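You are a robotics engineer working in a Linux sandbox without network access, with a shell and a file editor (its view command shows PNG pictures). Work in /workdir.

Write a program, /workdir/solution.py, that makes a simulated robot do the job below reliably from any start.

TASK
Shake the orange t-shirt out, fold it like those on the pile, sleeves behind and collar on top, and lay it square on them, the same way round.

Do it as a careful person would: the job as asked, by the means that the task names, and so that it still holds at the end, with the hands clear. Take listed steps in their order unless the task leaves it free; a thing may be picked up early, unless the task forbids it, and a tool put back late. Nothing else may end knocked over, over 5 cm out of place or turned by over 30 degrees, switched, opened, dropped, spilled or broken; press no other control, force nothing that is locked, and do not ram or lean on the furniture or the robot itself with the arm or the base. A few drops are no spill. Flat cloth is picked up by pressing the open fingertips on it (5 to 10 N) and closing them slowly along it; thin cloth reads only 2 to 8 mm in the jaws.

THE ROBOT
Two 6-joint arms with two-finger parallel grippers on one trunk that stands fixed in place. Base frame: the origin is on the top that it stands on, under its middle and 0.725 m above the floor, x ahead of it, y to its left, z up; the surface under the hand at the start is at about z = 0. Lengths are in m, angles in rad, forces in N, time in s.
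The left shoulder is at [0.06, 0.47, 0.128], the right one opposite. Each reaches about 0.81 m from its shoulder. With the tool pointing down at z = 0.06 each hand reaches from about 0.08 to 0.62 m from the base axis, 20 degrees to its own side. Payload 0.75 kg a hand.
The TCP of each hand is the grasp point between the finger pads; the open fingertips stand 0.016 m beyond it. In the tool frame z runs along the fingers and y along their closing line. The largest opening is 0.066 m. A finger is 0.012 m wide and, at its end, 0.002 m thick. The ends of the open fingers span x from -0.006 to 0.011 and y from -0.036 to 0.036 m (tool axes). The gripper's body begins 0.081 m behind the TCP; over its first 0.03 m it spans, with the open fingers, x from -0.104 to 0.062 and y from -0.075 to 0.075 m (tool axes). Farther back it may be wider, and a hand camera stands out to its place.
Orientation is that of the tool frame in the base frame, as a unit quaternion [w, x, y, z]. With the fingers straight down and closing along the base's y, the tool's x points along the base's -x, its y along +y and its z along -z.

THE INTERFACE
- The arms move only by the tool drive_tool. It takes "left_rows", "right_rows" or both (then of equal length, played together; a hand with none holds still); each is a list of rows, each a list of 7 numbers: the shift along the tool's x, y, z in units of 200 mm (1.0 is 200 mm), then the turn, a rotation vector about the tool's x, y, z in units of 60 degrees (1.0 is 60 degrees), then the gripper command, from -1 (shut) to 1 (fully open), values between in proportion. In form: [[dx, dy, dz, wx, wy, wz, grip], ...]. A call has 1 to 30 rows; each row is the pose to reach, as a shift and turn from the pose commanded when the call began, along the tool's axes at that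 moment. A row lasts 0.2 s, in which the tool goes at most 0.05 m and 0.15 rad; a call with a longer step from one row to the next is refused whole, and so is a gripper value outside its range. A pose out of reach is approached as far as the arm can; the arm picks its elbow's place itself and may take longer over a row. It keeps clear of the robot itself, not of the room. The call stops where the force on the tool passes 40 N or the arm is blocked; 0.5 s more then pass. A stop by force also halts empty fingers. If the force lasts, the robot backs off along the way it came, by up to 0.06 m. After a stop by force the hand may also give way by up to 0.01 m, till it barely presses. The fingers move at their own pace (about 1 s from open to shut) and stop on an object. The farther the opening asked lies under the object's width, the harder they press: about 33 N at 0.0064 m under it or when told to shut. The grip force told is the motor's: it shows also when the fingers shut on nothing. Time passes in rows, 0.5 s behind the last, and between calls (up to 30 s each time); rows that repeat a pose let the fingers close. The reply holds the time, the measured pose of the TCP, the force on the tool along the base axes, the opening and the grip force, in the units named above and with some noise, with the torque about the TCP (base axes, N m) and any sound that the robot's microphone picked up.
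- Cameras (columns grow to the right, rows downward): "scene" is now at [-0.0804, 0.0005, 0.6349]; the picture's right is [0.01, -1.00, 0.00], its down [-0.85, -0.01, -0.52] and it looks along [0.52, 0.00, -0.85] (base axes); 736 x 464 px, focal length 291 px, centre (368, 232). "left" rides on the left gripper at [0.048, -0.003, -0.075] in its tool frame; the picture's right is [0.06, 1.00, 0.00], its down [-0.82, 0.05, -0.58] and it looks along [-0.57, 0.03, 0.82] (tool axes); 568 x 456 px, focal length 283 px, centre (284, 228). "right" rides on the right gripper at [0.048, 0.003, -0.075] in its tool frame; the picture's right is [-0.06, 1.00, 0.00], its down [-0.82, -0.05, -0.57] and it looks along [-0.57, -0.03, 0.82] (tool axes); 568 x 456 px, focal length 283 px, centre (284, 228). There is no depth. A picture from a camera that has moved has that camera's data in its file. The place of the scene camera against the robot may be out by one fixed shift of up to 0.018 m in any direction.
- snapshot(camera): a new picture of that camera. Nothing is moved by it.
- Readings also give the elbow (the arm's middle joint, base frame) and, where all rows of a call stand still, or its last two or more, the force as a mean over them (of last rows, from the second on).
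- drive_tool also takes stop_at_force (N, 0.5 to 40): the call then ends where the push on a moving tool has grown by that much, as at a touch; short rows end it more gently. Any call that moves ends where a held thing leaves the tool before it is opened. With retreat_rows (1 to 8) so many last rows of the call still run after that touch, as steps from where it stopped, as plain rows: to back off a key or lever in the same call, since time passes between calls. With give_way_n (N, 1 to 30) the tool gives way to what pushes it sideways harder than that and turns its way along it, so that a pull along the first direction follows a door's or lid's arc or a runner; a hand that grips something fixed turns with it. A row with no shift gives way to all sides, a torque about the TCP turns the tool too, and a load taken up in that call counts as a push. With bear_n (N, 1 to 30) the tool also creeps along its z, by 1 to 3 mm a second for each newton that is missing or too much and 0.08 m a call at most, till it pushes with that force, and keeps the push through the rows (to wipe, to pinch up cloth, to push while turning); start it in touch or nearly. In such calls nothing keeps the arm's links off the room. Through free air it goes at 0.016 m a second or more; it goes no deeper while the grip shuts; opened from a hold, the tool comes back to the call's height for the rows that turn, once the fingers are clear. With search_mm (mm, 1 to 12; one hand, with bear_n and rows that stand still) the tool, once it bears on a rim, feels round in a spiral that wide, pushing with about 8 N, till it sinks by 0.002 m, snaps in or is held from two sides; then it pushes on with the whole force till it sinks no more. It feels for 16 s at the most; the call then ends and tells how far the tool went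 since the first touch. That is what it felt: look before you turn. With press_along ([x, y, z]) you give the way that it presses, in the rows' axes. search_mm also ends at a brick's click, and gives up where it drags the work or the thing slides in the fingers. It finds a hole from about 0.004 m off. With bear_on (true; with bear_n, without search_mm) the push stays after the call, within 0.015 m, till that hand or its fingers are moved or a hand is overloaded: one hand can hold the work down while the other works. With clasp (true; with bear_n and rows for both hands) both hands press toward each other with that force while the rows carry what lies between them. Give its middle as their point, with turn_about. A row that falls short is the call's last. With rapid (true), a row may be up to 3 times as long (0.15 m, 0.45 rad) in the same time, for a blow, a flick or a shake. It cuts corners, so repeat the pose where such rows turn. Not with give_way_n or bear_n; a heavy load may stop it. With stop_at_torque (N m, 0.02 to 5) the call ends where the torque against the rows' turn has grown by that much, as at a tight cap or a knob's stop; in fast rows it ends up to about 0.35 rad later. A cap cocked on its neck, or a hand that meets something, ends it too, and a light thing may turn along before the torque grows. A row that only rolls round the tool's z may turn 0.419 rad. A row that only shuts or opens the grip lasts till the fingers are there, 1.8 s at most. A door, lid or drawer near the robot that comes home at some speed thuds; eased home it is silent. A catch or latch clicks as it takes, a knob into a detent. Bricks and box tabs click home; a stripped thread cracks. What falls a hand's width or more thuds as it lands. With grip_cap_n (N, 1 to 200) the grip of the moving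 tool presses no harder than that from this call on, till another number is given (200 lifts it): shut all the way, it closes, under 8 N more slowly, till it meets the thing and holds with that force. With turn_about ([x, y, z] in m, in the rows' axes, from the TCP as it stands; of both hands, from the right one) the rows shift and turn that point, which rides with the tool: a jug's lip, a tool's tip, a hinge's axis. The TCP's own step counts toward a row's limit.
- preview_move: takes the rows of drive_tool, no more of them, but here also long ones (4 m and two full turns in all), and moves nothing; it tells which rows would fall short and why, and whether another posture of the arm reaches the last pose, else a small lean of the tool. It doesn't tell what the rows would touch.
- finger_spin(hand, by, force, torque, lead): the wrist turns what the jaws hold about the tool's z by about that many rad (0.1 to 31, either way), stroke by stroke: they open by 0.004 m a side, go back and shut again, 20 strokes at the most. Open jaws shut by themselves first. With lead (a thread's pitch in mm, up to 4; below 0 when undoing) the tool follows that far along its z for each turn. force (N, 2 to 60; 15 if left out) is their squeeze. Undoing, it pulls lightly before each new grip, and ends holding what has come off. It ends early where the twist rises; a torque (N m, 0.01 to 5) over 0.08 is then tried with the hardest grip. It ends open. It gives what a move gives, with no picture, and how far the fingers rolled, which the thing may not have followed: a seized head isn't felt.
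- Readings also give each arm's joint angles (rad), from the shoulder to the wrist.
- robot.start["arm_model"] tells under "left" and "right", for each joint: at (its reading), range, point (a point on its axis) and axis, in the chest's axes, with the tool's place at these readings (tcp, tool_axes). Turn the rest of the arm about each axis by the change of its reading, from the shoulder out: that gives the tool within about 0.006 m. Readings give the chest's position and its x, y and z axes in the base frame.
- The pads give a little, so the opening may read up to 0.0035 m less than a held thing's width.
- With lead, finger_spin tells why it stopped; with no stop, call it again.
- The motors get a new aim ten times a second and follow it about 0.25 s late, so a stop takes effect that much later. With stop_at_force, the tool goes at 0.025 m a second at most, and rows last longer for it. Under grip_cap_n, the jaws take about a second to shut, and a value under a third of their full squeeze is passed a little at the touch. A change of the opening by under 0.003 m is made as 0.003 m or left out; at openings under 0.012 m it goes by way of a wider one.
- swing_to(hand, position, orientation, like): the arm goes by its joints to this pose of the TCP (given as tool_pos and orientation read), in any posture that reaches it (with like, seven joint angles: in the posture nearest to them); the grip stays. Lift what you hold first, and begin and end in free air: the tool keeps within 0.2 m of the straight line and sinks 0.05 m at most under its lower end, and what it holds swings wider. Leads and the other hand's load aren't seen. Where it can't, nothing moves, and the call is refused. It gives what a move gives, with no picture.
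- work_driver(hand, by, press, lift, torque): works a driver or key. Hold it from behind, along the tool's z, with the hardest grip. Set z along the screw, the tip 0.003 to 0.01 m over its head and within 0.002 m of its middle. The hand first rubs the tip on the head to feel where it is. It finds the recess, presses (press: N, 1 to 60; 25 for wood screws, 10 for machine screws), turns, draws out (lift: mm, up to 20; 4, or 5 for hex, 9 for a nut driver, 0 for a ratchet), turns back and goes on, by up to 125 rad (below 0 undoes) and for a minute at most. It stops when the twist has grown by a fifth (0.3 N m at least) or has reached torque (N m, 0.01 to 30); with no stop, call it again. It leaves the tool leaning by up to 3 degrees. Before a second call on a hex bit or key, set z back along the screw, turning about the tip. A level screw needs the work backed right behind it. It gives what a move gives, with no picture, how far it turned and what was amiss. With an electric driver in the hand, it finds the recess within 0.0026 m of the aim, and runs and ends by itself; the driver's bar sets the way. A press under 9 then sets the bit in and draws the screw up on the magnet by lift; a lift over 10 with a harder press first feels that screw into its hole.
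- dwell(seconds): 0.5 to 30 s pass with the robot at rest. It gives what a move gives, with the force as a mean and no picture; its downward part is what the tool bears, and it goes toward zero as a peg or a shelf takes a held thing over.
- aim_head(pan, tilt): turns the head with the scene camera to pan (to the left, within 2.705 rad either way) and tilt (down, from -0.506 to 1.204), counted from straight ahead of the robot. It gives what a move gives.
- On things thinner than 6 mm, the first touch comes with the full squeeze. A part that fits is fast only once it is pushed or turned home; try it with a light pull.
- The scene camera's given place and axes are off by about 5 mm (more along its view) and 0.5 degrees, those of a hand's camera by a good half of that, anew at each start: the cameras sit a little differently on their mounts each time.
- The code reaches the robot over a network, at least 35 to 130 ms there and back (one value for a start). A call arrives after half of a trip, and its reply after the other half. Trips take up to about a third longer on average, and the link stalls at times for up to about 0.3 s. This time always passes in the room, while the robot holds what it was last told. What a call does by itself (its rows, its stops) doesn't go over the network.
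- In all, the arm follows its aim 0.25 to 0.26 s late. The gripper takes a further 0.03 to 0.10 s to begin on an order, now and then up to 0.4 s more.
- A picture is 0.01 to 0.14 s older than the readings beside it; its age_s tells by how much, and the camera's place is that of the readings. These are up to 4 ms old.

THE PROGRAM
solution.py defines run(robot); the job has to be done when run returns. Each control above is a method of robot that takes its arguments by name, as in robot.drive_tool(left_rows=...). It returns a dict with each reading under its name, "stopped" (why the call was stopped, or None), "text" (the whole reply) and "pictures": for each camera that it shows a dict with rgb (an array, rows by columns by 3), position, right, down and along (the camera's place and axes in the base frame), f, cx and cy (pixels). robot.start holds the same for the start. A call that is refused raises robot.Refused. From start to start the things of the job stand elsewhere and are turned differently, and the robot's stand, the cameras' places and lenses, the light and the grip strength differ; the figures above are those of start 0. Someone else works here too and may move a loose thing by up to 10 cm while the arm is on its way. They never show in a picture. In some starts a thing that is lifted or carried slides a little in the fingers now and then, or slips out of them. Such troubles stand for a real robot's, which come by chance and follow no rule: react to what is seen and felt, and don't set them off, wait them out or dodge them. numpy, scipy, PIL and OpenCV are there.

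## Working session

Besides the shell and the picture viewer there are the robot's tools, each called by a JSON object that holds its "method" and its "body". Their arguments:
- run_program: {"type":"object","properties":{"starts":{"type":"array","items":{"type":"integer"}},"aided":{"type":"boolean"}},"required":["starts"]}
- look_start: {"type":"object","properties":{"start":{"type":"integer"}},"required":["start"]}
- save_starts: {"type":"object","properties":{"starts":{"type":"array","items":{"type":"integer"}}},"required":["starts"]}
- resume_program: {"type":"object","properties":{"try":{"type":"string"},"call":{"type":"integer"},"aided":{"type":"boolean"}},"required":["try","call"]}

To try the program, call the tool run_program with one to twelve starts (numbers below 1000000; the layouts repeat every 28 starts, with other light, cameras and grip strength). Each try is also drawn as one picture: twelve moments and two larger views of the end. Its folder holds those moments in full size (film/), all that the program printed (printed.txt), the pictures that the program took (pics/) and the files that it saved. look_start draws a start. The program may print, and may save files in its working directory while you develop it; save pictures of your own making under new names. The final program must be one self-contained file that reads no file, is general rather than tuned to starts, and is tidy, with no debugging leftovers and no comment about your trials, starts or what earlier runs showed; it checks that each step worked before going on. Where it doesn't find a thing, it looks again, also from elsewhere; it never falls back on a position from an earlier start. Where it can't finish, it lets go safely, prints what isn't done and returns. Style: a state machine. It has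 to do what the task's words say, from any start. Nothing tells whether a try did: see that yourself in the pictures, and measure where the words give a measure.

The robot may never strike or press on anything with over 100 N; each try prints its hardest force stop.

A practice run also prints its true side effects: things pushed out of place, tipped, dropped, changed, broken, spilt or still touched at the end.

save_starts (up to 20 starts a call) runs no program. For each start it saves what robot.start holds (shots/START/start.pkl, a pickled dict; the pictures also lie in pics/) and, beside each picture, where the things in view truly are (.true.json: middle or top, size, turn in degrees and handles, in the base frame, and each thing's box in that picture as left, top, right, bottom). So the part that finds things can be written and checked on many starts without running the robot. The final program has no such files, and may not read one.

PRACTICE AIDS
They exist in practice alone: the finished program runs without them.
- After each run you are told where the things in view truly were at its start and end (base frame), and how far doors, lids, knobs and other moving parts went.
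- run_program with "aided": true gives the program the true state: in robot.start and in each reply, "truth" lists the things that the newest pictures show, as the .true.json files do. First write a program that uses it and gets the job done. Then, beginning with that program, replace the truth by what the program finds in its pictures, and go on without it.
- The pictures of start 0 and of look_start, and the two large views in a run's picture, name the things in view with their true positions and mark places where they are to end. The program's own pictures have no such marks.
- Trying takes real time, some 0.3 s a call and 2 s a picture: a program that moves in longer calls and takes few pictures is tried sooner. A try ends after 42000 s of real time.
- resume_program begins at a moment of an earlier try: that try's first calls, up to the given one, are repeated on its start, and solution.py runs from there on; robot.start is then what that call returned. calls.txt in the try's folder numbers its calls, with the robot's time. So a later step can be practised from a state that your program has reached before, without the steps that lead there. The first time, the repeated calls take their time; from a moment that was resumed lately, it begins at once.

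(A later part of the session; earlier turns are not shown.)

View /workdir/dev/o.png

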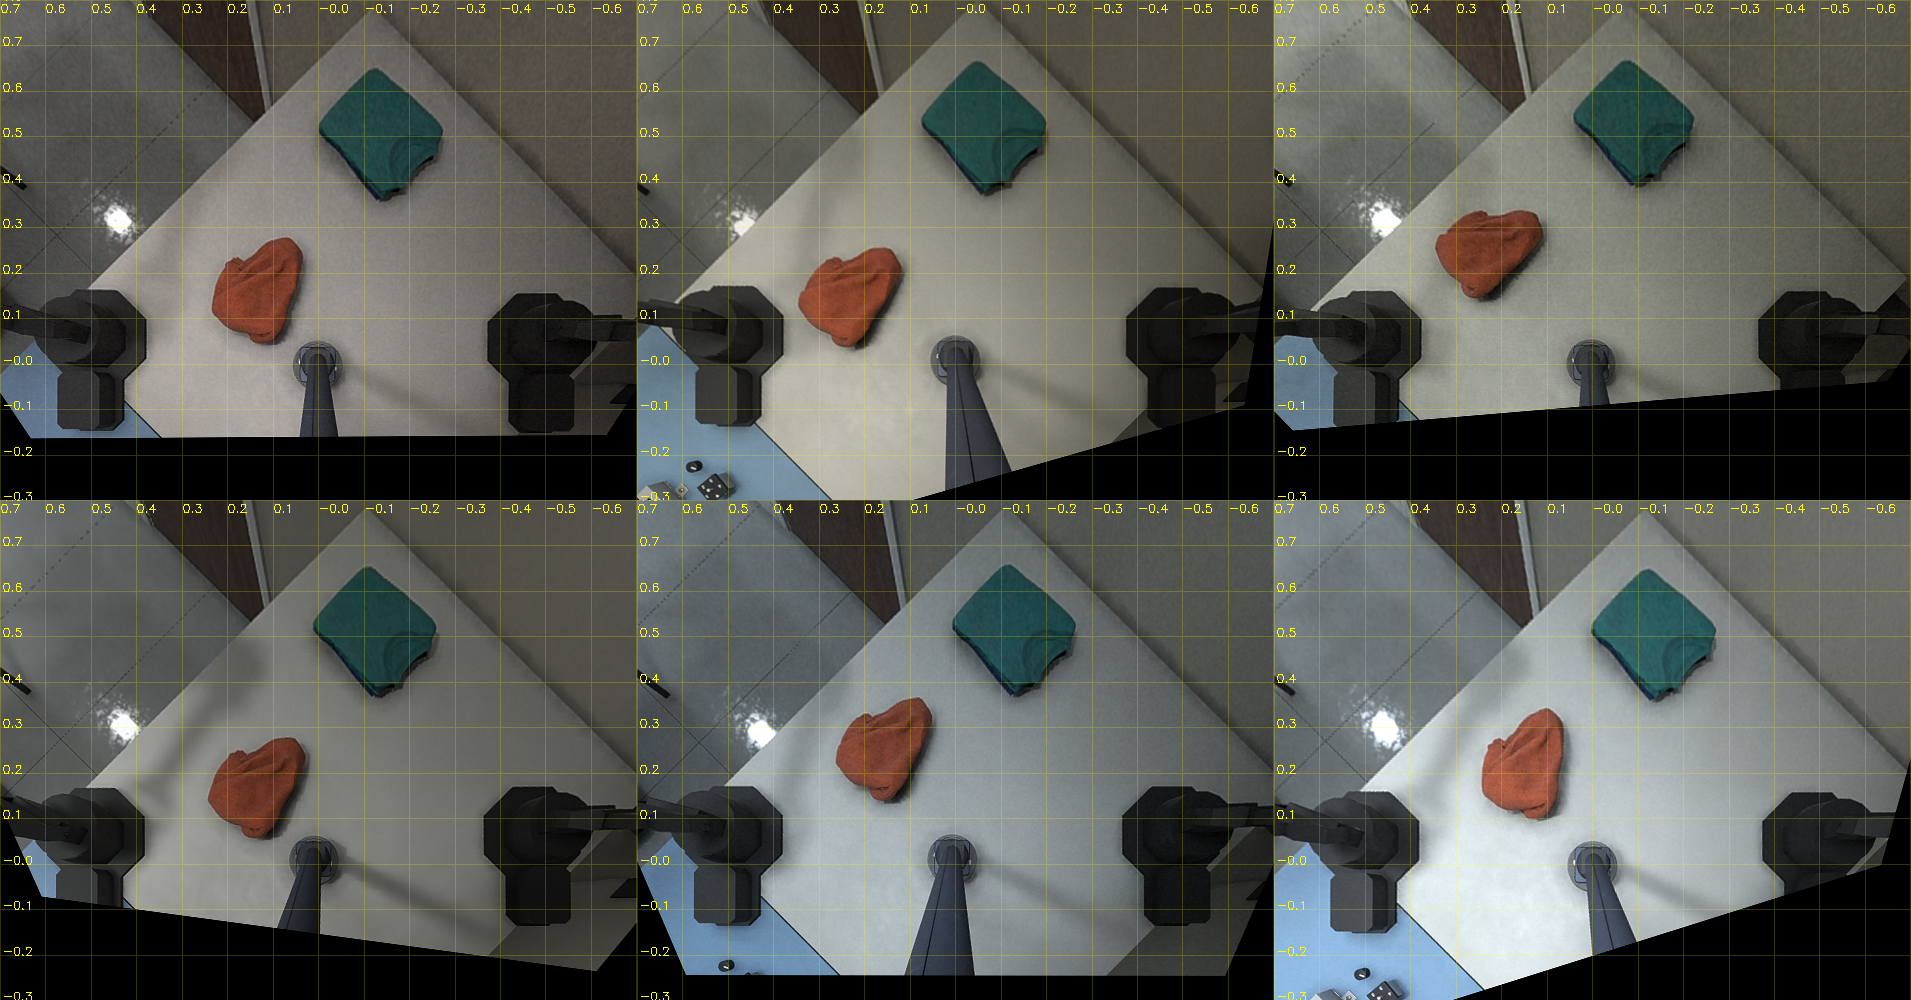

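```bash
cd /workdir; python3 -c "import mujoco; print(mujoco.__version__)"; cat > dev/base0.py <<'E'
import numpy as np, cv2, time, pickle
from scipy.spatial.transform import Rotation as Rot, Slerp

def q2R(q):
    return Rot.from_quat([q[1], q[2], q[3], q[0]])

def tool(yaw, tilt=0.0, tdir=None):
    """Fingers down; yaw: direction (deg) of the tool's -x; tilt: fingertips lean toward tdir."""
    R = Rot.from_euler('z', yaw, degrees=True) * Rot.from_matrix(np.diag([-1., 1, -1]))
    if tilt:
        a = np.radians(yaw if tdir is None else tdir)
        R = Rot.from_rotvec(np.radians(tilt) * np.array([np.sin(a), -np.cos(a), 0])) * R
    return R

class Bot:
    def __init__(s, robot):
        s.r = robot; s.last = robot.start
        s.p = {}; s.R = {}; s.g = {}
        for h in ('left', 'right'):
            s.sync(h)
            s.g[h] = 1.0 if s.last[h + '_width'] > 0.03 else -1.0
    def sync(s, h):
        s.p[h] = np.array(s.last[h + '_tool_pos']); s.R[h] = q2R(s.last[h + '_orientation'])
    def pos(s, h): return np.array(s.last[h + '_tool_pos'])
    def note(s, rep):
        s.last = {**s.last, **rep}
    def play(s, paths, **kw):
        n = max(len(v) for v in paths.values())
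        for v in paths.values():
            v += [v[-1]] * (n - len(v))
        for i in range(0, n, 30):
            args = {}
            for h, v in paths.items():
                inv = s.R[h].inv()
                args[h + '_rows'] = [[*map(float, inv.apply(p - s.p[h]) / 0.2), *map(float, (inv * R).as_rotvec() / (np.pi / 3)), float(g)] for p, R, g in v[i:i + 30]]
            t = time.time()
            rep = s.r.drive_tool(**args, **kw)
            s.note(rep)
            for h, v in paths.items():
                s.p[h], s.R[h], s.g[h] = v[i:i + 30][-1]
            print('drive', len(v[i:i+30]), kw, 'clock', rep['clock'], 'real %.1f' % (time.time() - t), 'stopped', rep['stopped'])
            for h in paths:
                print('   ', h, 'cmd', np.round(s.p[h], 3), 'at', rep[h + '_tool_pos'], 'rot err %.1f' % np.degrees((q2R(rep[h + '_orientation']) * s.R[h].inv()).magnitude()), 'F', rep[h + '_force'], 'w', rep[h + '_width'], rep[h + '_grasp_force'])
            if rep['stopped']:
                for h in paths: s.sync(h)
                return rep
        return rep
    def move(s, step=0.04, turn=0.13, kw={}, **goals):
        """goals: hand=[(p,R,g),...] with equal counts"""
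        goals = {h: (v if isinstance(v, list) else [v]) for h, v in goals.items()}
        cur = {h: (s.p[h], s.R[h], s.g[h]) for h in goals}
        paths = {h: [] for h in goals}
        for k in range(len(next(iter(goals.values())))):
            nxt = {}
            n = 1
            for h in goals:
                w = list(goals[h][k]) + [None] * 3
                nxt[h] = tuple(c if x is None else x for c, x in zip(cur[h], w))
                nxt[h] = (np.array(nxt[h][0], float),) + nxt[h][1:]
                n = max(n, int(np.ceil(np.linalg.norm(nxt[h][0] - cur[h][0]) / step)), int(np.ceil((nxt[h][1] * cur[h][1].inv()).magnitude() / turn)))
            for h in goals:
                rv = (nxt[h][1] * cur[h][1].inv()).as_rotvec()
                for i in range(1, n + 1):
                    t = i / n
                    paths[h].append((cur[h][0] + t * (nxt[h][0] - cur[h][0]), Rot.from_rotvec(rv * t) * cur[h][1], cur[h][2] + t * (nxt[h][2] - cur[h][2])))
            cur = nxt
        return s.play(paths, **kw)
    def snap(s, cam='scene'):
        t = time.time()
        rep = s.r.snapshot(camera=cam); s.note(rep)
        print('snap', cam, 'real %.1f' % (time.time() - t), rep.get('truth'))
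        return rep['pictures'][cam]
E
cat > dev/e1.py <<'E'
def run(robot):
    b = Bot(robot)
    t=time.time()
    rep = robot.aim_head(pan=0.0, tilt=1.1); print(rep['text'], list(rep['pictures']), time.time()-t)
    b.snap()
    rep = b.move(left=([0.15, 0.124, 0.2], tool(-60)), right=([0.38, -0.2, 0.18], tool(45)))
    print(rep['text'], list(rep['pictures']), rep.keys())
    b.snap('left'); b.snap('right'); b.snap()
    b.move(right=([0.3, -0.35, 0.3], tool(45)), left=([0.15, 0.124, 0.08], tool(-60)))
    rep = b.move(left=([0.15, 0.124, 0.02],), step=0.015)
    rep = b.move(left=[(None, None, x) for x in (0.6,0.2,-0.2,-0.6,-1,-1,-1)])
    print(rep['text'])
    b.move(left=([0.2, 0.05, 0.25],))
    b.snap()
    b.move(left=([0.25, 0.05, 0.5],tool(-60,60)))
    rep = robot.aim_head(pan=0.0, tilt=0.8)
    b.snap(); b.snap('right')
E
cat dev/base0.py dev/e1.py > solution.py
```

```text
3.10.0
```

{"method": "run_program", "body": {"starts": [0], "aided": true}}

```text
start 0: the program ran to its end; ended at 15 s after 15 calls; force stops 0; side effects: guest tee is still touched; picture: runs/004_start0/film.png
truly, at the start (base frame, m): orange t-shirt middle [0.147, 0.124, 0.03], its own corners (two of the hem, then the upper outer ends) [[0.174, 0.148, 0.002], [0.219, 0.11, 0.002], [0.197, 0.145, 0.023], [0.129, 0.094, 0.001]], the middle of its top edge [0.184, 0.062, 0.003], 21% lying open
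truly, at the end (base frame, m): orange t-shirt middle [0.261, 0.025, 0.437], its own corners (two of the hem, then the upper outer ends) [[0.266, 0.006, 0.273], [0.304, 0.003, 0.474], [0.281, 0.024, 0.459], [0.323, -0.008, 0.345]], the middle of its top edge [0.281, -0.032, 0.491], 12% lying open; folded teal t-shirt middle [0.48, -0.131, 0.031], turned 136.0 degrees; folded blue t-shirt middle [0.484, -0.132, 0.01], turned 134.0 degrees
81]
chest axes: [[1.0, 0.0, 0.0], [0.0, 1.0, 0.0], [0.0, 0.0, 1.0]]
head pan, tilt: [0.002, 1.1]
stopped in row 3 (left hand): the held thing left the tool; the commanded pose is now the measured one
drive 6 {} clock 11.4 real 74.9 stopped None
    left cmd [0.2  0.05 0.25] at [0.1976, 0.0517, 0.2463] rot err 0.4 F [-4.1, 9.6, -6.0] w 0.0101 32.3
snap scene real 3.3 [{'name': 'orange t-shirt', 'centre': [0.192, 0.059, 0.195], 'corners': [[0.117, 0.129, 0.122], [0.205, -0.026, 0.22], [0.292, 0.021, 0.192], [0.17, 0.165, 0.099]], 'top_z': 0.279, 'own_corners': [[0.18, 0.144, 0.067], [0.236, 0.029, 0.185], [0.211, 0.061, 0.204], [0.208, 0.057, 0.065]], 'lies_open': 0.15, 'neck': [0.216, -0.015, 0.194]}, {'name': 'folded teal t-shirt', 'centre': [0.48, -0.131, 0.031], 'size': [0.189, 0.229, 0.021], 'yaw': 136.0, 'tilt': 0, 'foot_top_z': [0.021, 0.042]}, {'name': 'folded blue t-shirt', 'centre': [0.484, -0.132, 0.01], 'size': [0.189, 0.229, 0.021], 'yaw': 134.0, 'tilt': 0, 'foot_top_z': [-0.002, 0.022]}]
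drive 8 {} clock 13.6 real 74.5 stopped None
    left cmd [0.25 0.05 0.5 ] at [0.2513, 0.0471, 0.487] rot err 2.2 F [-0.5, -1.4, -4.2] w 0.0099 32.0
snap scene real 3.2 [{'name': 'orange t-shirt', 'centre': [0.261, 0.025, 0.437], 'corners': [[0.2, 0.069, 0.385], [0.22, -0.037, 0.406], [0.345, -0.034, 0.459], [0.341, 0.038, 0.489]], 'top_z': 0.525, 'own_corners': [[0.266, 0.006, 0.273], [0.304, 0.003, 0.474], [0.281, 0.024, 0.459], [0.322, -0.008, 0.344]], 'lies_open': 0.12, 'neck': [0.281, -0.033, 0.491]}, {'name': 'folded teal t-shirt', 'centre': [0.48, -0.131, 0.031], 'size': [0.189, 0.229, 0.021], 'yaw': 136.0, 'tilt': 0, 'foot_top_z': [0.021, 0.042]}, {'name': 'folded blue t-shirt', 'centre': [0.484, -0.132, 0.01], 'size': [0.189, 0.229, 0.021], 'yaw': 134.0, 'tilt': 0, 'foot_top_z': [-0.002, 0.022]}]
snap right real 3.2 [{'name': 'orange t-shirt', 'centre': [0.261, 0.025, 0.437], 'corners': [[0.2, 0.069, 0.385], [0.22, -0.037, 0.406], [0.345, -0.034, 0.459], [0.341, 0.038, 0.489]], 'top_z': 0.525, 'own_corners': [[0.266, 0.006, 0.273], [0.304, 0.003, 0.474], [0.281, 0.024, 0.459], [0.323, -0.008, 0.345]], 'lies_open': 0.12, 'neck': [0.281, -0.032, 0.491]}, {'name': 'folded teal t-shirt', 'centre': [0.48, -0.131, 0.031], 'size': [0.189, 0.229, 0.021], 'yaw': 136.0, 'tilt': 0, 'foot_top_z': [0.021, 0.042]}, {'name': 'folded blue t-shirt', 'centre': [0.484, -0.132, 0.01], 'size': [0.189, 0.229, 0.021], 'yaw': 134.0, 'tilt': 0, 'foot_top_z': [-0.002, 0.022]}]
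```

```bash
ls -R /workdir/runs | head -80
```

```text
/workdir/runs:
002_start1
004_start0

/workdir/runs/002_start1:
pics

/workdir/runs/002_start1/pics:
000_left.json
000_left.png
000_right.json
000_right.png
000_scene.json
000_scene.png

/workdir/runs/004_start0:
calls.txt
film
film.png
pics
printed.txt
solution.py

/workdir/runs/004_start0/film:
00_0s.png
01_1s.png
02_1s.png
03_4s.png
04_4s.png
05_10s.png
06_10s.png
07_11s.png
08_11s.png
09_15s.png
10_15s.png
11_15s.png

/workdir/runs/004_start0/pics:
000_left.json
000_left.png
000_right.json
000_right.png
000_scene.json
000_scene.png
002_scene.json
002_scene.png
004_left.json
004_left.png
005_right.json
005_right.png
006_scene.json
006_scene.png
012_scene.json
012_scene.png
015_scene.json
015_scene.png
016_right.json
016_right.png
```

```bash
cd /workdir/runs/004_start0; cut -c1-250 printed.txt; cut -c1-200 calls.txt
```

```text
clock: 1.1
left_tool_pos: [0.3347, 0.3856, 0.3301]
left_orientation: [-0.008, 0.0, 1.0, 0.003]
left_force: [2.7, -0.9, 1.6]
left_moment: [0.1, 0.08, 0.03]
left_width: 0.066
left_grasp_force: 0.0
left_joint angles: [0.298, -0.175, 0.0, 1.421, 0.0, 1.913, 0.298]
left_elbow: [0.066, 0.4682, 0.4341]
right_tool_pos: [0.3, -0.4705, 0.3239]
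right_orientation: [-0.009, 0.004, 1.0, 0.0]
right_force: [0.7, -0.4, 0.9]
right_moment: [0.01, 0.09, 0.0]
right_width: 0.066
right_grasp_force: 0.0
right_joint angles: [-0.002, -0.333, 0.0, 1.59, 0.0, 1.902, 0.003]
right_elbow: [0.018, -0.47, 0.4309]
chest position: [-0.0002, 0.0001, 0.1281]
chest axes: [[1.0, 0.0, 0.0], [0.0, 1.0, 0.0], [0.0, 0.0, 1.0]]
head pan, tilt: [0.002, 1.1] [] 3.2545859813690186
snap scene real 1.2 [{'name': 'orange t-shirt', 'centre': [0.147, 0.124, 0.03], 'corners': [[0.11, 0.216, 0.035], [0.055, 0.084, 0.049], [0.239, 0.034, 0.018], [0.226, 0.198, 0.002]], 'top_z': 0.078, 'own_corners': [[0.174, 0.148, 0.002], [0.219, 0.1
drive 9 {} clock 3.6 real 8.7 stopped None
    left cmd [0.15  0.124 0.2  ] at [0.151, 0.1288, 0.1975] rot err 1.3 F [-1.7, 8.0, -3.8] w 0.066 0.1
    right cmd [ 0.38 -0.2   0.18] at [0.3781, -0.2041, 0.1774] rot err 1.2 F [-7.4, -5.4, -3.0] w 0.066 0.1
clock: 3.6
left_tool_pos: [0.151, 0.1288, 0.1975]
left_orientation: [-0.001, 0.496, 0.868, 0.01]
left_force: [-1.7, 8.0, -3.8]
left_moment: [0.09, 0.07, 0.09]
left_width: 0.066
left_grasp_force: 0.1
left_joint angles: [1.318, -0.005, 0.0, 1.681, -0.01, 1.484, 0.279]
left_elbow: [0.075, 0.4143, 0.4281]
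right_tool_pos: [0.3781, -0.2041, 0.1774]
right_orientation: [-0.005, -0.377, 0.926, -0.007]
right_force: [-7.4, -5.4, -3.0]
right_moment: [-0.03, 0.13, -0.13]
right_width: 0.066
right_grasp_force: 0.1
right_joint angles: [0.7, 0.204, 0.0, 1.475, -0.01, 1.477, -0.072]
right_elbow: [0.1509, -0.3928, 0.41]
left joints allow a turn about the tool's z of: [3.316, -2.793]
right joints allow a turn about the tool's z of: [3.142, -2.967]
chest position: [-0.0002, 0.0001, 0.1281]
chest axes: [[1.0, 0.0, 0.0], [0.0, 1.0, 0.0], [0.0, 0.0, 1.0]]
head pan, tilt: [0.002, 1.1] [] dict_keys(['stopped', 'text', 'clock', 'left_tool_pos', 'left_orientation', 'left_force', 'left_moment', 'left_width', 'left_grasp_force', 'left_joint angles', 'left_elbow', 'right_tool_pos', 'right_orientation', 'righ
snap left real 1.0 [{'name': 'orange t-shirt', 'centre': [0.147, 0.124, 0.03], 'corners': [[0.11, 0.216, 0.035], [0.055, 0.084, 0.049], [0.239, 0.034, 0.018], [0.226, 0.198, 0.002]], 'top_z': 0.078, 'own_corners': [[0.174, 0.148, 0.002], [0.219, 0.11
snap right real 0.9 [{'name': 'orange t-shirt', 'centre': [0.147, 0.124, 0.03], 'corners': [[0.11, 0.216, 0.035], [0.055, 0.084, 0.049], [0.239, 0.034, 0.018], [0.226, 0.198, 0.002]], 'top_z': 0.078, 'own_corners': [[0.174, 0.148, 0.002], [0.219, 0.1
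snap scene real 1.1 [{'name': 'orange t-shirt', 'centre': [0.147, 0.124, 0.03], 'corners': [[0.11, 0.216, 0.035], [0.055, 0.084, 0.049], [0.239, 0.034, 0.018], [0.226, 0.198, 0.002]], 'top_z': 0.078, 'own_corners': [[0.174, 0.148, 0.002], [0.219, 0.1
drive 6 {} clock 5.6 real 8.1 stopped None
    right cmd [ 0.3  -0.35  0.3 ] at [0.3021, -0.347, 0.2976] rot err 0.5 F [3.6, 4.2, 2.9] w 0.066 0.1
    left cmd [0.15  0.124 0.08 ] at [0.1516, 0.123, 0.0819] rot err 0.6 F [-0.3, -1.4, 3.5] w 0.066 0.0
drive 4 {} clock 7.0 real 35.6 stopped None
    left cmd [0.15  0.124 0.02 ] at [0.1527, 0.1199, 0.0278] rot err 1.0 F [-0.7, 1.6, 15.3] w 0.066 0.1
drive 7 {} clock 9.6 real 134.5 stopped stopped in row 3 (left hand): the held thing left the tool; the commanded pose is now the measured one
    left cmd [0.15  0.124 0.02 ] at [0.1595, 0.1215, 0.0273] rot err 1.7 F [0.2, 2.1, 3.6] w 0.0253 3.7
clock: 9.6
left_tool_pos: [0.1595, 0.1215, 0.0273]
left_orientation: [0.015, 0.501, 0.865, 0.001]
left_force: [0.2, 2.1, 3.6]
left_mean force: [0.5, 0.84, 13.42]
left_moment: [0.01, -0.01, -0.04]
left_width: 0.0253
left_grasp_force: 3.7
left_joint angles: [1.306, 0.209, 0.0, 2.016, -0.03, 0.899, 0.274]
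left_elbow: [0.0919, 0.354, 0.4088]
right_tool_pos: [0.3016, -0.3474, 0.2979]
right_orientation: [-0.003, -0.383, 0.924, -0.003]
right_force: [2.7, 1.8, 3.6]
right_mean force: [3.71, 3.54, 2.07]
right_moment: [-0.04, 0.16, 0.0]
right_width: 0.066
right_grasp_force: 0.1
right_joint angles: [0.475, -0.264, 0.0, 1.616, -0.007, 1.796, -0.314]
right_elbow: [0.0422, -0.479, 0.4331]
left joints allow a turn about the tool's z of: [3.316, -2.793]
chest position: [-0.0002, 0.0001, 0.1281]
chest axes: [[1.0, 0.0, 0.0], [0.0, 1.0, 0.0], [0.0, 0.0, 1.0]]
head pan, tilt: [0.002, 1.1]
stopped in row 3 (left hand): the held thing left the tool; the commanded pose is now the measured one
drive 6 {} clock 11.4 real 74.9 stopped None
    left cmd [0.2  0.05 0.25] at [0.1976, 0.0517, 0.2463] rot err 0.4 F [-4.1, 9.6, -6.0] w 0.0101 32.3
snap scene real 3.3 [{'name': 'orange t-shirt', 'centre': [0.192, 0.059, 0.195], 'corners': [[0.117, 0.129, 0.122], [0.205, -0.026, 0.22], [0.292, 0.021, 0.192], [0.17, 0.165, 0.099]], 'top_z': 0.279, 'own_corners': [[0.18, 0.144, 0.067], [0.236, 0.0
drive 8 {} clock 13.6 real 74.5 stopped None
    left cmd [0.25 0.05 0.5 ] at [0.2513, 0.0471, 0.487] rot err 2.2 F [-0.5, -1.4, -4.2] w 0.0099 32.0
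snap scene real 3.2 [{'name': 'orange t-shirt', 'centre': [0.261, 0.025, 0.437], 'corners': [[0.2, 0.069, 0.385], [0.22, -0.037, 0.406], [0.345, -0.034, 0.459], [0.341, 0.038, 0.489]], 'top_z': 0.525, 'own_corners': [[0.266, 0.006, 0.273], [0.304, 0.
snap right real 3.2 [{'name': 'orange t-shirt', 'centre': [0.261, 0.025, 0.437], 'corners': [[0.2, 0.069, 0.385], [0.22, -0.037, 0.406], [0.345, -0.034, 0.459], [0.341, 0.038, 0.489]], 'top_z': 0.525, 'own_corners': [[0.266, 0.006, 0.273], [0.304, 0.
1 1.1 s aim_head
2 1.2 s snapshot
3 3.6 s drive_tool
4 3.6 s snapshot
5 3.7 s snapshot
6 3.8 s snapshot
7 5.6 s drive_tool
8 7.0 s drive_tool
9 9.6 s drive_tool
10 11.4 s drive_tool
11 11.4 s snapshot
12 13.6 s drive_tool
13 14.9 s aim_head
14 14.9 s snapshot
15 15.0 s snapshot
```

View /workdir/runs/004_start0/film.png

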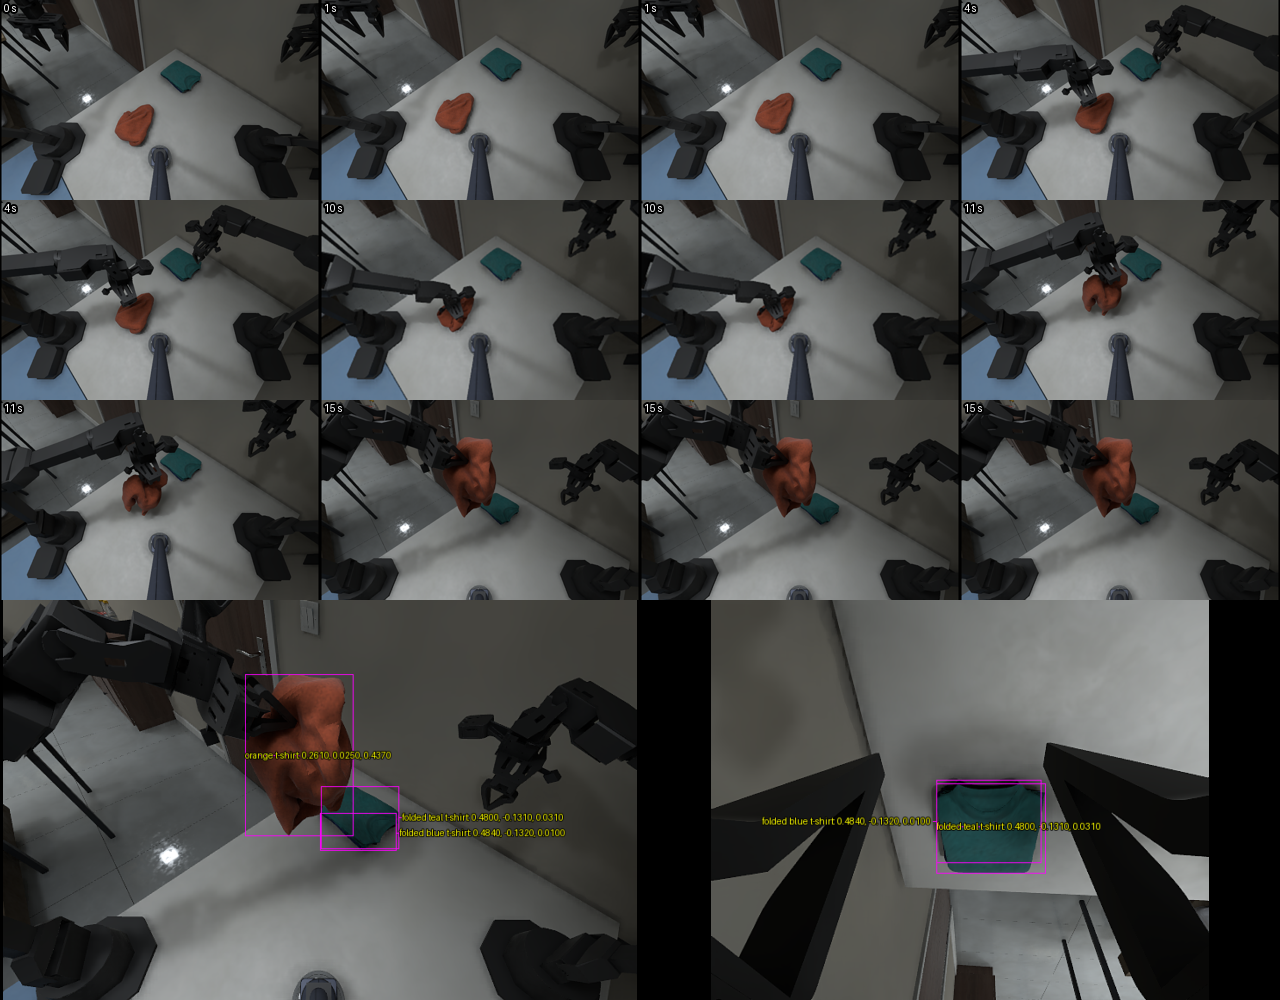

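```bash
cd /workdir/runs/004_start0/pics; python3 -c "
import cv2,numpy as np
a=cv2.imread('004_left.png'); b=cv2.imread('005_right.png'); c=cv2.imread('015_scene.png')[50:300,200:450]; d=cv2.imread('002_scene.png')[190:340,230:380]
a=cv2.resize(a[::-1,::-1],None,fx=1.5,fy=1.5,interpolation=cv2.INTER_CUBIC);b=cv2.resize(b[::-1,::-1],None,fx=1.5,fy=1.5,interpolation=cv2.INTER_CUBIC)
c=cv2.resize(c,(852,852),interpolation=cv2.INTER_CUBIC);d=cv2.resize(d,(852,852),interpolation=cv2.INTER_CUBIC)
o=np.vstack([np.hstack([a,b]),np.hstack([d,c])])
cv2.imwrite('/workdir/dev/o.png',np.clip(o*1.5,0,255).astype('u1'))
"
```

```text
(no output)
```

View /workdir/dev/o.png

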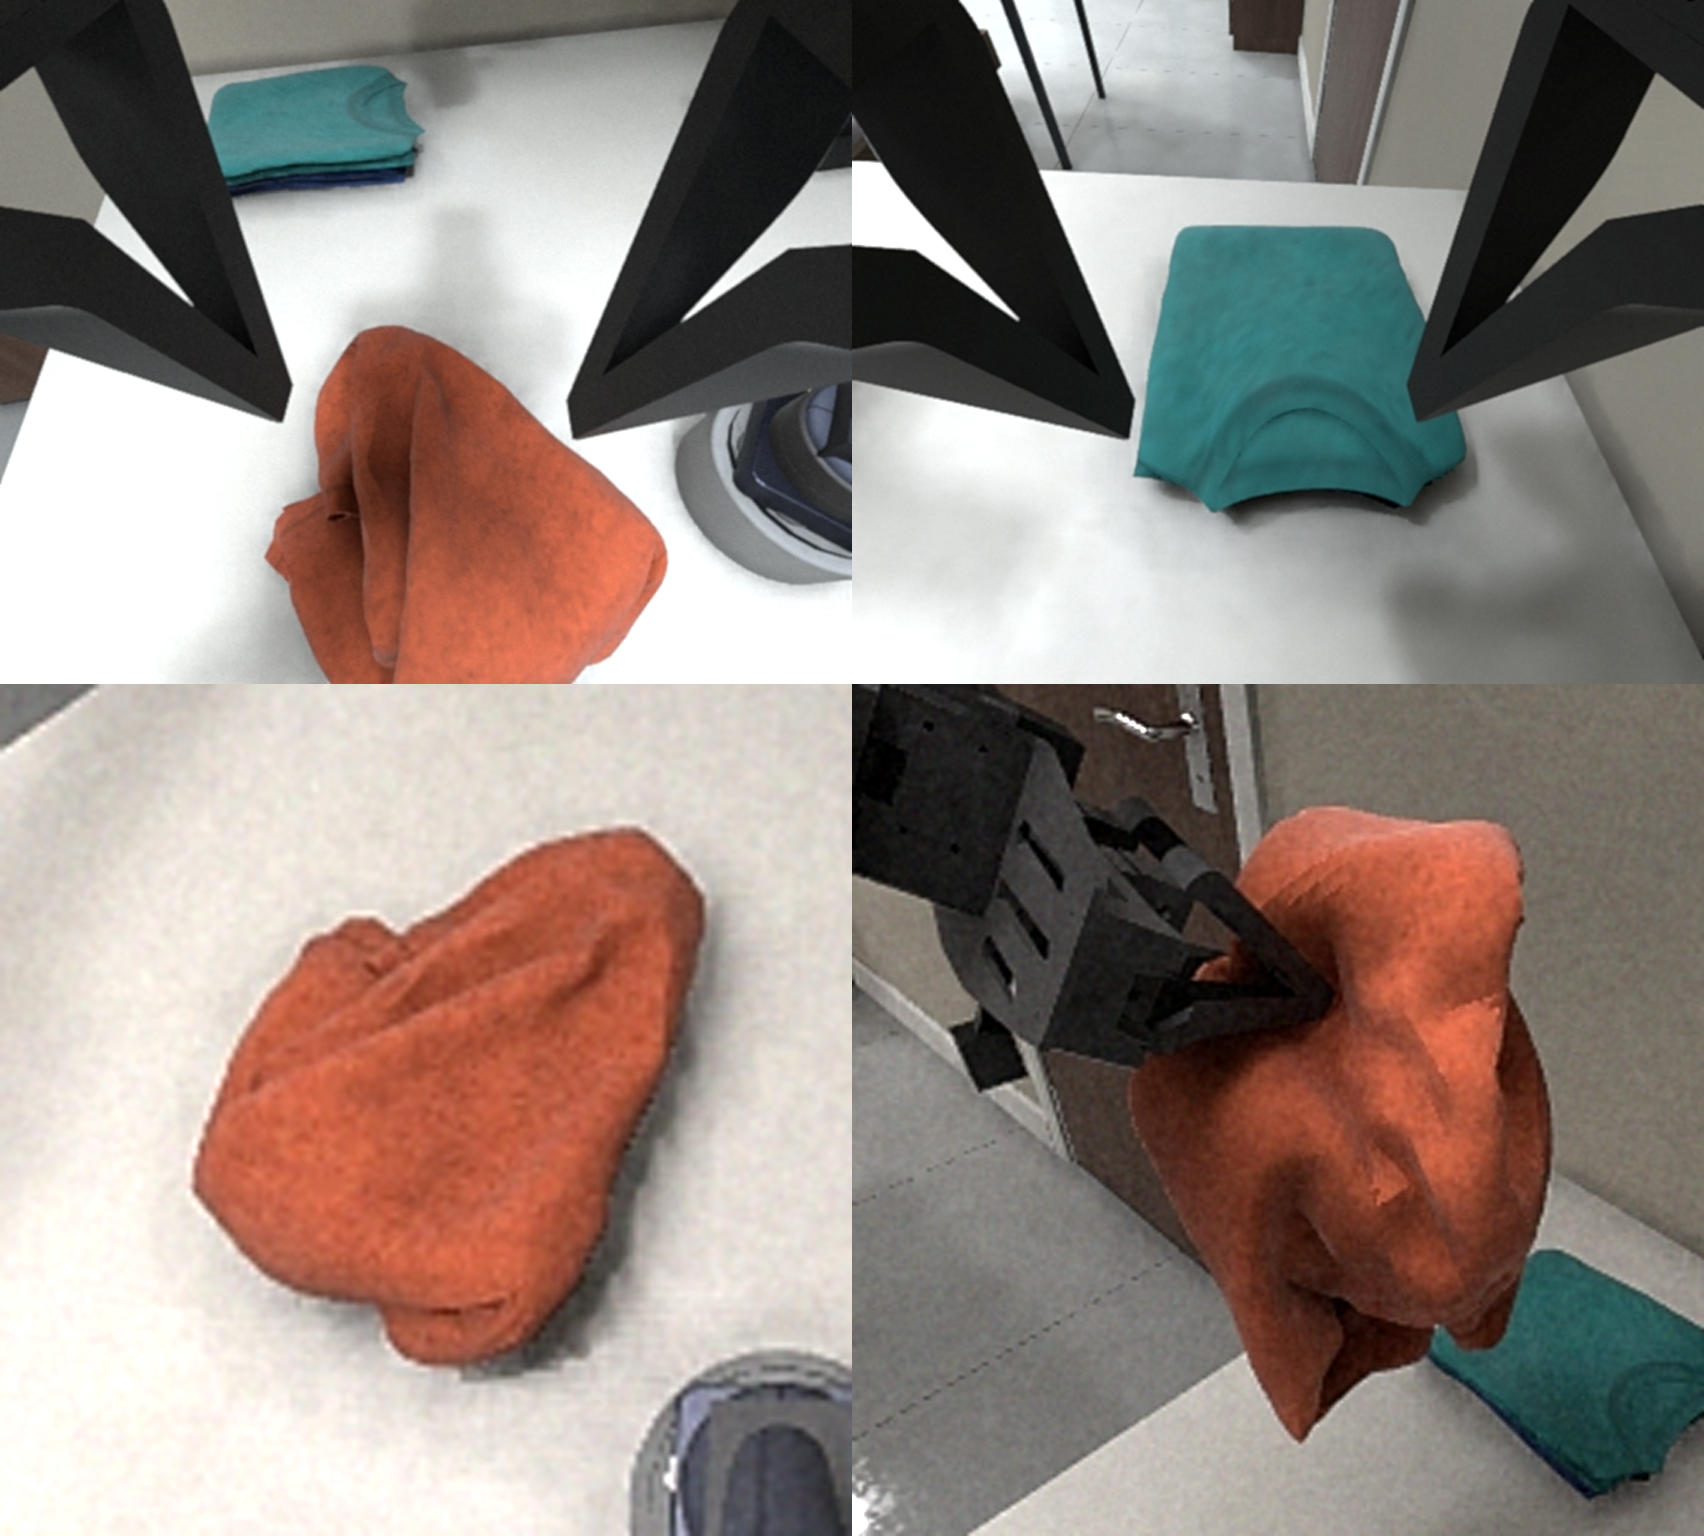

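```bash
cd /workdir; cat > dev/kin.py <<'E'
import numpy as np
from scipy.spatial.transform import Rotation as Rot
SH={'left':np.array([.06,.47,.128]),'right':np.array([.06,-.47,.128])}
def ik(h,p,R):
    """returns (ok, waist, shoulder, elbow, roll, pitch, spin, wrist distance)"""
    M=R.as_matrix(); w=np.array(p)-0.2*M[:,2]-SH[h]
    yaw=np.arctan2(w[1],w[0]); r=np.hypot(w[0],w[1]); d=np.hypot(r,w[2])
    a,b=0.306,0.3
    if d>a+b: return dict(ok=False,d=round(d,3))
    up=np.arctan2(w[2],r)+np.arccos((a*a+d*d-b*b)/(2*a*d))
    e=np.array([a*np.cos(up),a*np.sin(up)]); fo=np.arctan2(w[2]-e[1],r-e[0])
    sh=np.arctan2(.3,.06)-up; el=(up-fo)+0.197
    F=(Rot.from_euler('z',yaw)*Rot.from_euler('y',-fo)).as_matrix()
    T=F.T@np.c_[M[:,2],M[:,1],-M[:,0]]
    r1,pi,r2=Rot.from_matrix(T).as_euler('XYX')
    if abs(r1)>np.pi/2: r1-=np.sign(r1)*np.pi; pi=-pi; r2-=np.sign(r2)*np.pi
    return dict(ok=bool(-1.81<sh<1.22 and -1.83<pi<2.19),d=round(d,3),q=np.round([yaw,sh,el,r1,pi,r2],2),elbow_z=round(e[1]+.128,2))
if __name__=='__main__':
    exec(open('/workdir/dev/base0.py').read())
    print(ik('left',[0.151,0.1288,0.1975],q2R([-0.001, 0.496, 0.868, 0.01])))
    print(ik('right',[0.3781, -0.2041, 0.1774],q2R([-0.005, -0.377, 0.926, -0.007])))
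    for p,t in [([.25,.05,.66],90),([.25,.1,.68],90),([.25,.1,.6],70),([.25,.1,.5],50),([.25,-.1,.15],90),([.25,-.1,.1],60),([.25,-.1,.02],0),([.25,-.15,.02],20),([.25,-.2,.02],35),([.48,-.13,.06],35),([.55,-.0,.06],35)]:
        yaw=np.degrees(np.arctan2(p[1]-.47,p[0]-.06))
        print(p,t,ik('left',p,tool(yaw,t)))
E
python3 dev/kin.py
cat > dev/e2.py <<'E'
SH={'left':np.array([.06,.47,.128]),'right':np.array([.06,-.47,.128])}
def radial(h,p,tilt=0,spin=0):
    yaw=np.degrees(np.arctan2(p[1]-SH[h][1],p[0]-SH[h][0]))
    return tool(yaw+spin,tilt,yaw)
def P(h,p,tilt=0,g=None,spin=0): return (np.array(p,float),radial(h,p,tilt,spin),g)
def shirt(b): return [t for t in b.last['truth'] if 'orange' in t['name']][0]
def shut(b,h,n=5):
    b.play({h:[(b.p[h],b.R[h],-1.0)]*2})
def shake(b,hs,amp=0.06,n=3):
    paths={}
    for h in hs:
        p=b.p[h]; rows=[]
        for i in range(n): rows+=[(p+[0,0,-2*amp],b.R[h],b.g[h]),(p,b.R[h],b.g[h])]
        paths[h]=rows+[rows[-1]]
    b.play(paths,rapid=True)
def run(robot):
    b = Bot(robot)
    print('START', time.time())
    key={0.3348:0,0.3162:1}.get(round(robot.start['left_tool_pos'][0],4),None)
    c=np.array(shirt(b)['centre'])
    depth={0.147:0.06,0.129:0.048,0.207:0.036,0.237:0.048}[round(c[0],3)]
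    rep = robot.aim_head(pan=0.0, tilt=0.75)
    g=c+[-0.01,0.01,0]; g[2]=0.13
    b.move(left=P('left',g,0,0.5),right=P('right',[0.2,-0.2,0.25],70),step=0.1,turn=0.3,kw=dict(rapid=True))
    g[2]=depth
    b.move(left=P('left',g),step=0.03)
    shut(b,'left')
    b.move(left=[P('left',[g[0],g[1],0.25],10),P('left',[0.24,0.08,0.55],70)],step=0.1,turn=0.3,kw=dict(rapid=True))
    b.snap()
    shake(b,['left'])
    b.snap(); b.snap('right')
    print('END', time.time())
E
cat dev/base0.py dev/e2.py > solution.py
```

```text
{'ok': True, 'd': np.float64(0.447), 'q': array([-1.32, -0.01,  1.68,  0.01,  1.48, -0.28]), 'elbow_z': np.float64(0.43)}
{'ok': True, 'd': np.float64(0.486), 'q': array([ 0.7 ,  0.2 ,  1.48, -0.01,  1.48, -0.07]), 'elbow_z': np.float64(0.41)}
[0.25, 0.05, 0.66] 90 {'ok': True, 'd': np.float64(0.593), 'q': array([-1.15,  0.05,  0.62, -0.  ,  0.9 ,  0.  ]), 'elbow_z': np.float64(0.42)}
[0.25, 0.1, 0.68] 90 {'ok': True, 'd': np.float64(0.593), 'q': array([-1.1 , -0.03,  0.62, -0.  ,  0.99,  0.  ]), 'elbow_z': np.float64(0.43)}
[0.25, 0.1, 0.6] 70 {'ok': True, 'd': np.float64(0.587), 'q': array([-1.1 , -0.05,  0.71,  0.  ,  1.26, -0.  ]), 'elbow_z': np.float64(0.43)}
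[0.25, 0.1, 0.5] 50 {'ok': True, 'd': np.float64(0.565), 'q': array([-1.1 , -0.08,  0.93,  0.  ,  1.41, -0.  ]), 'elbow_z': np.float64(0.43)}
[0.25, -0.1, 0.15] 90 {'ok': True, 'd': np.float64(0.401), 'q': array([-1.25,  0.48,  1.89,  0.  , -0.8 ,  0.  ]), 'elbow_z': np.float64(0.37)}
[0.25, -0.1, 0.1] 60 {'ok': True, 'd': np.float64(0.434), 'q': array([-1.25,  0.44,  1.74,  0.  , -0.09, -0.  ]), 'elbow_z': np.float64(0.37)}
[0.25, -0.1, 0.02] 0 {'ok': False, 'd': np.float64(0.608)}
[0.25, -0.15, 0.02] 20 {'ok': True, 'd': np.float64(0.586), 'q': array([-1.27,  0.98,  0.72,  0.  ,  1.1 , -0.  ]), 'elbow_z': np.float64(0.25)}
[0.25, -0.2, 0.02] 35 {'ok': True, 'd': np.float64(0.584), 'q': array([-1.29,  1.01,  0.73, -0.  ,  0.78,  0.  ]), 'elbow_z': np.float64(0.24)}
[0.48, -0.13, 0.06] 35 {'ok': False, 'd': np.float64(0.625)}
[0.55, -0.0, 0.06] 35 {'ok': True, 'd': np.float64(0.572), 'q': array([-0.76,  0.87,  0.87,  0.  ,  0.79,  0.  ]), 'elbow_z': np.float64(0.27)}
```

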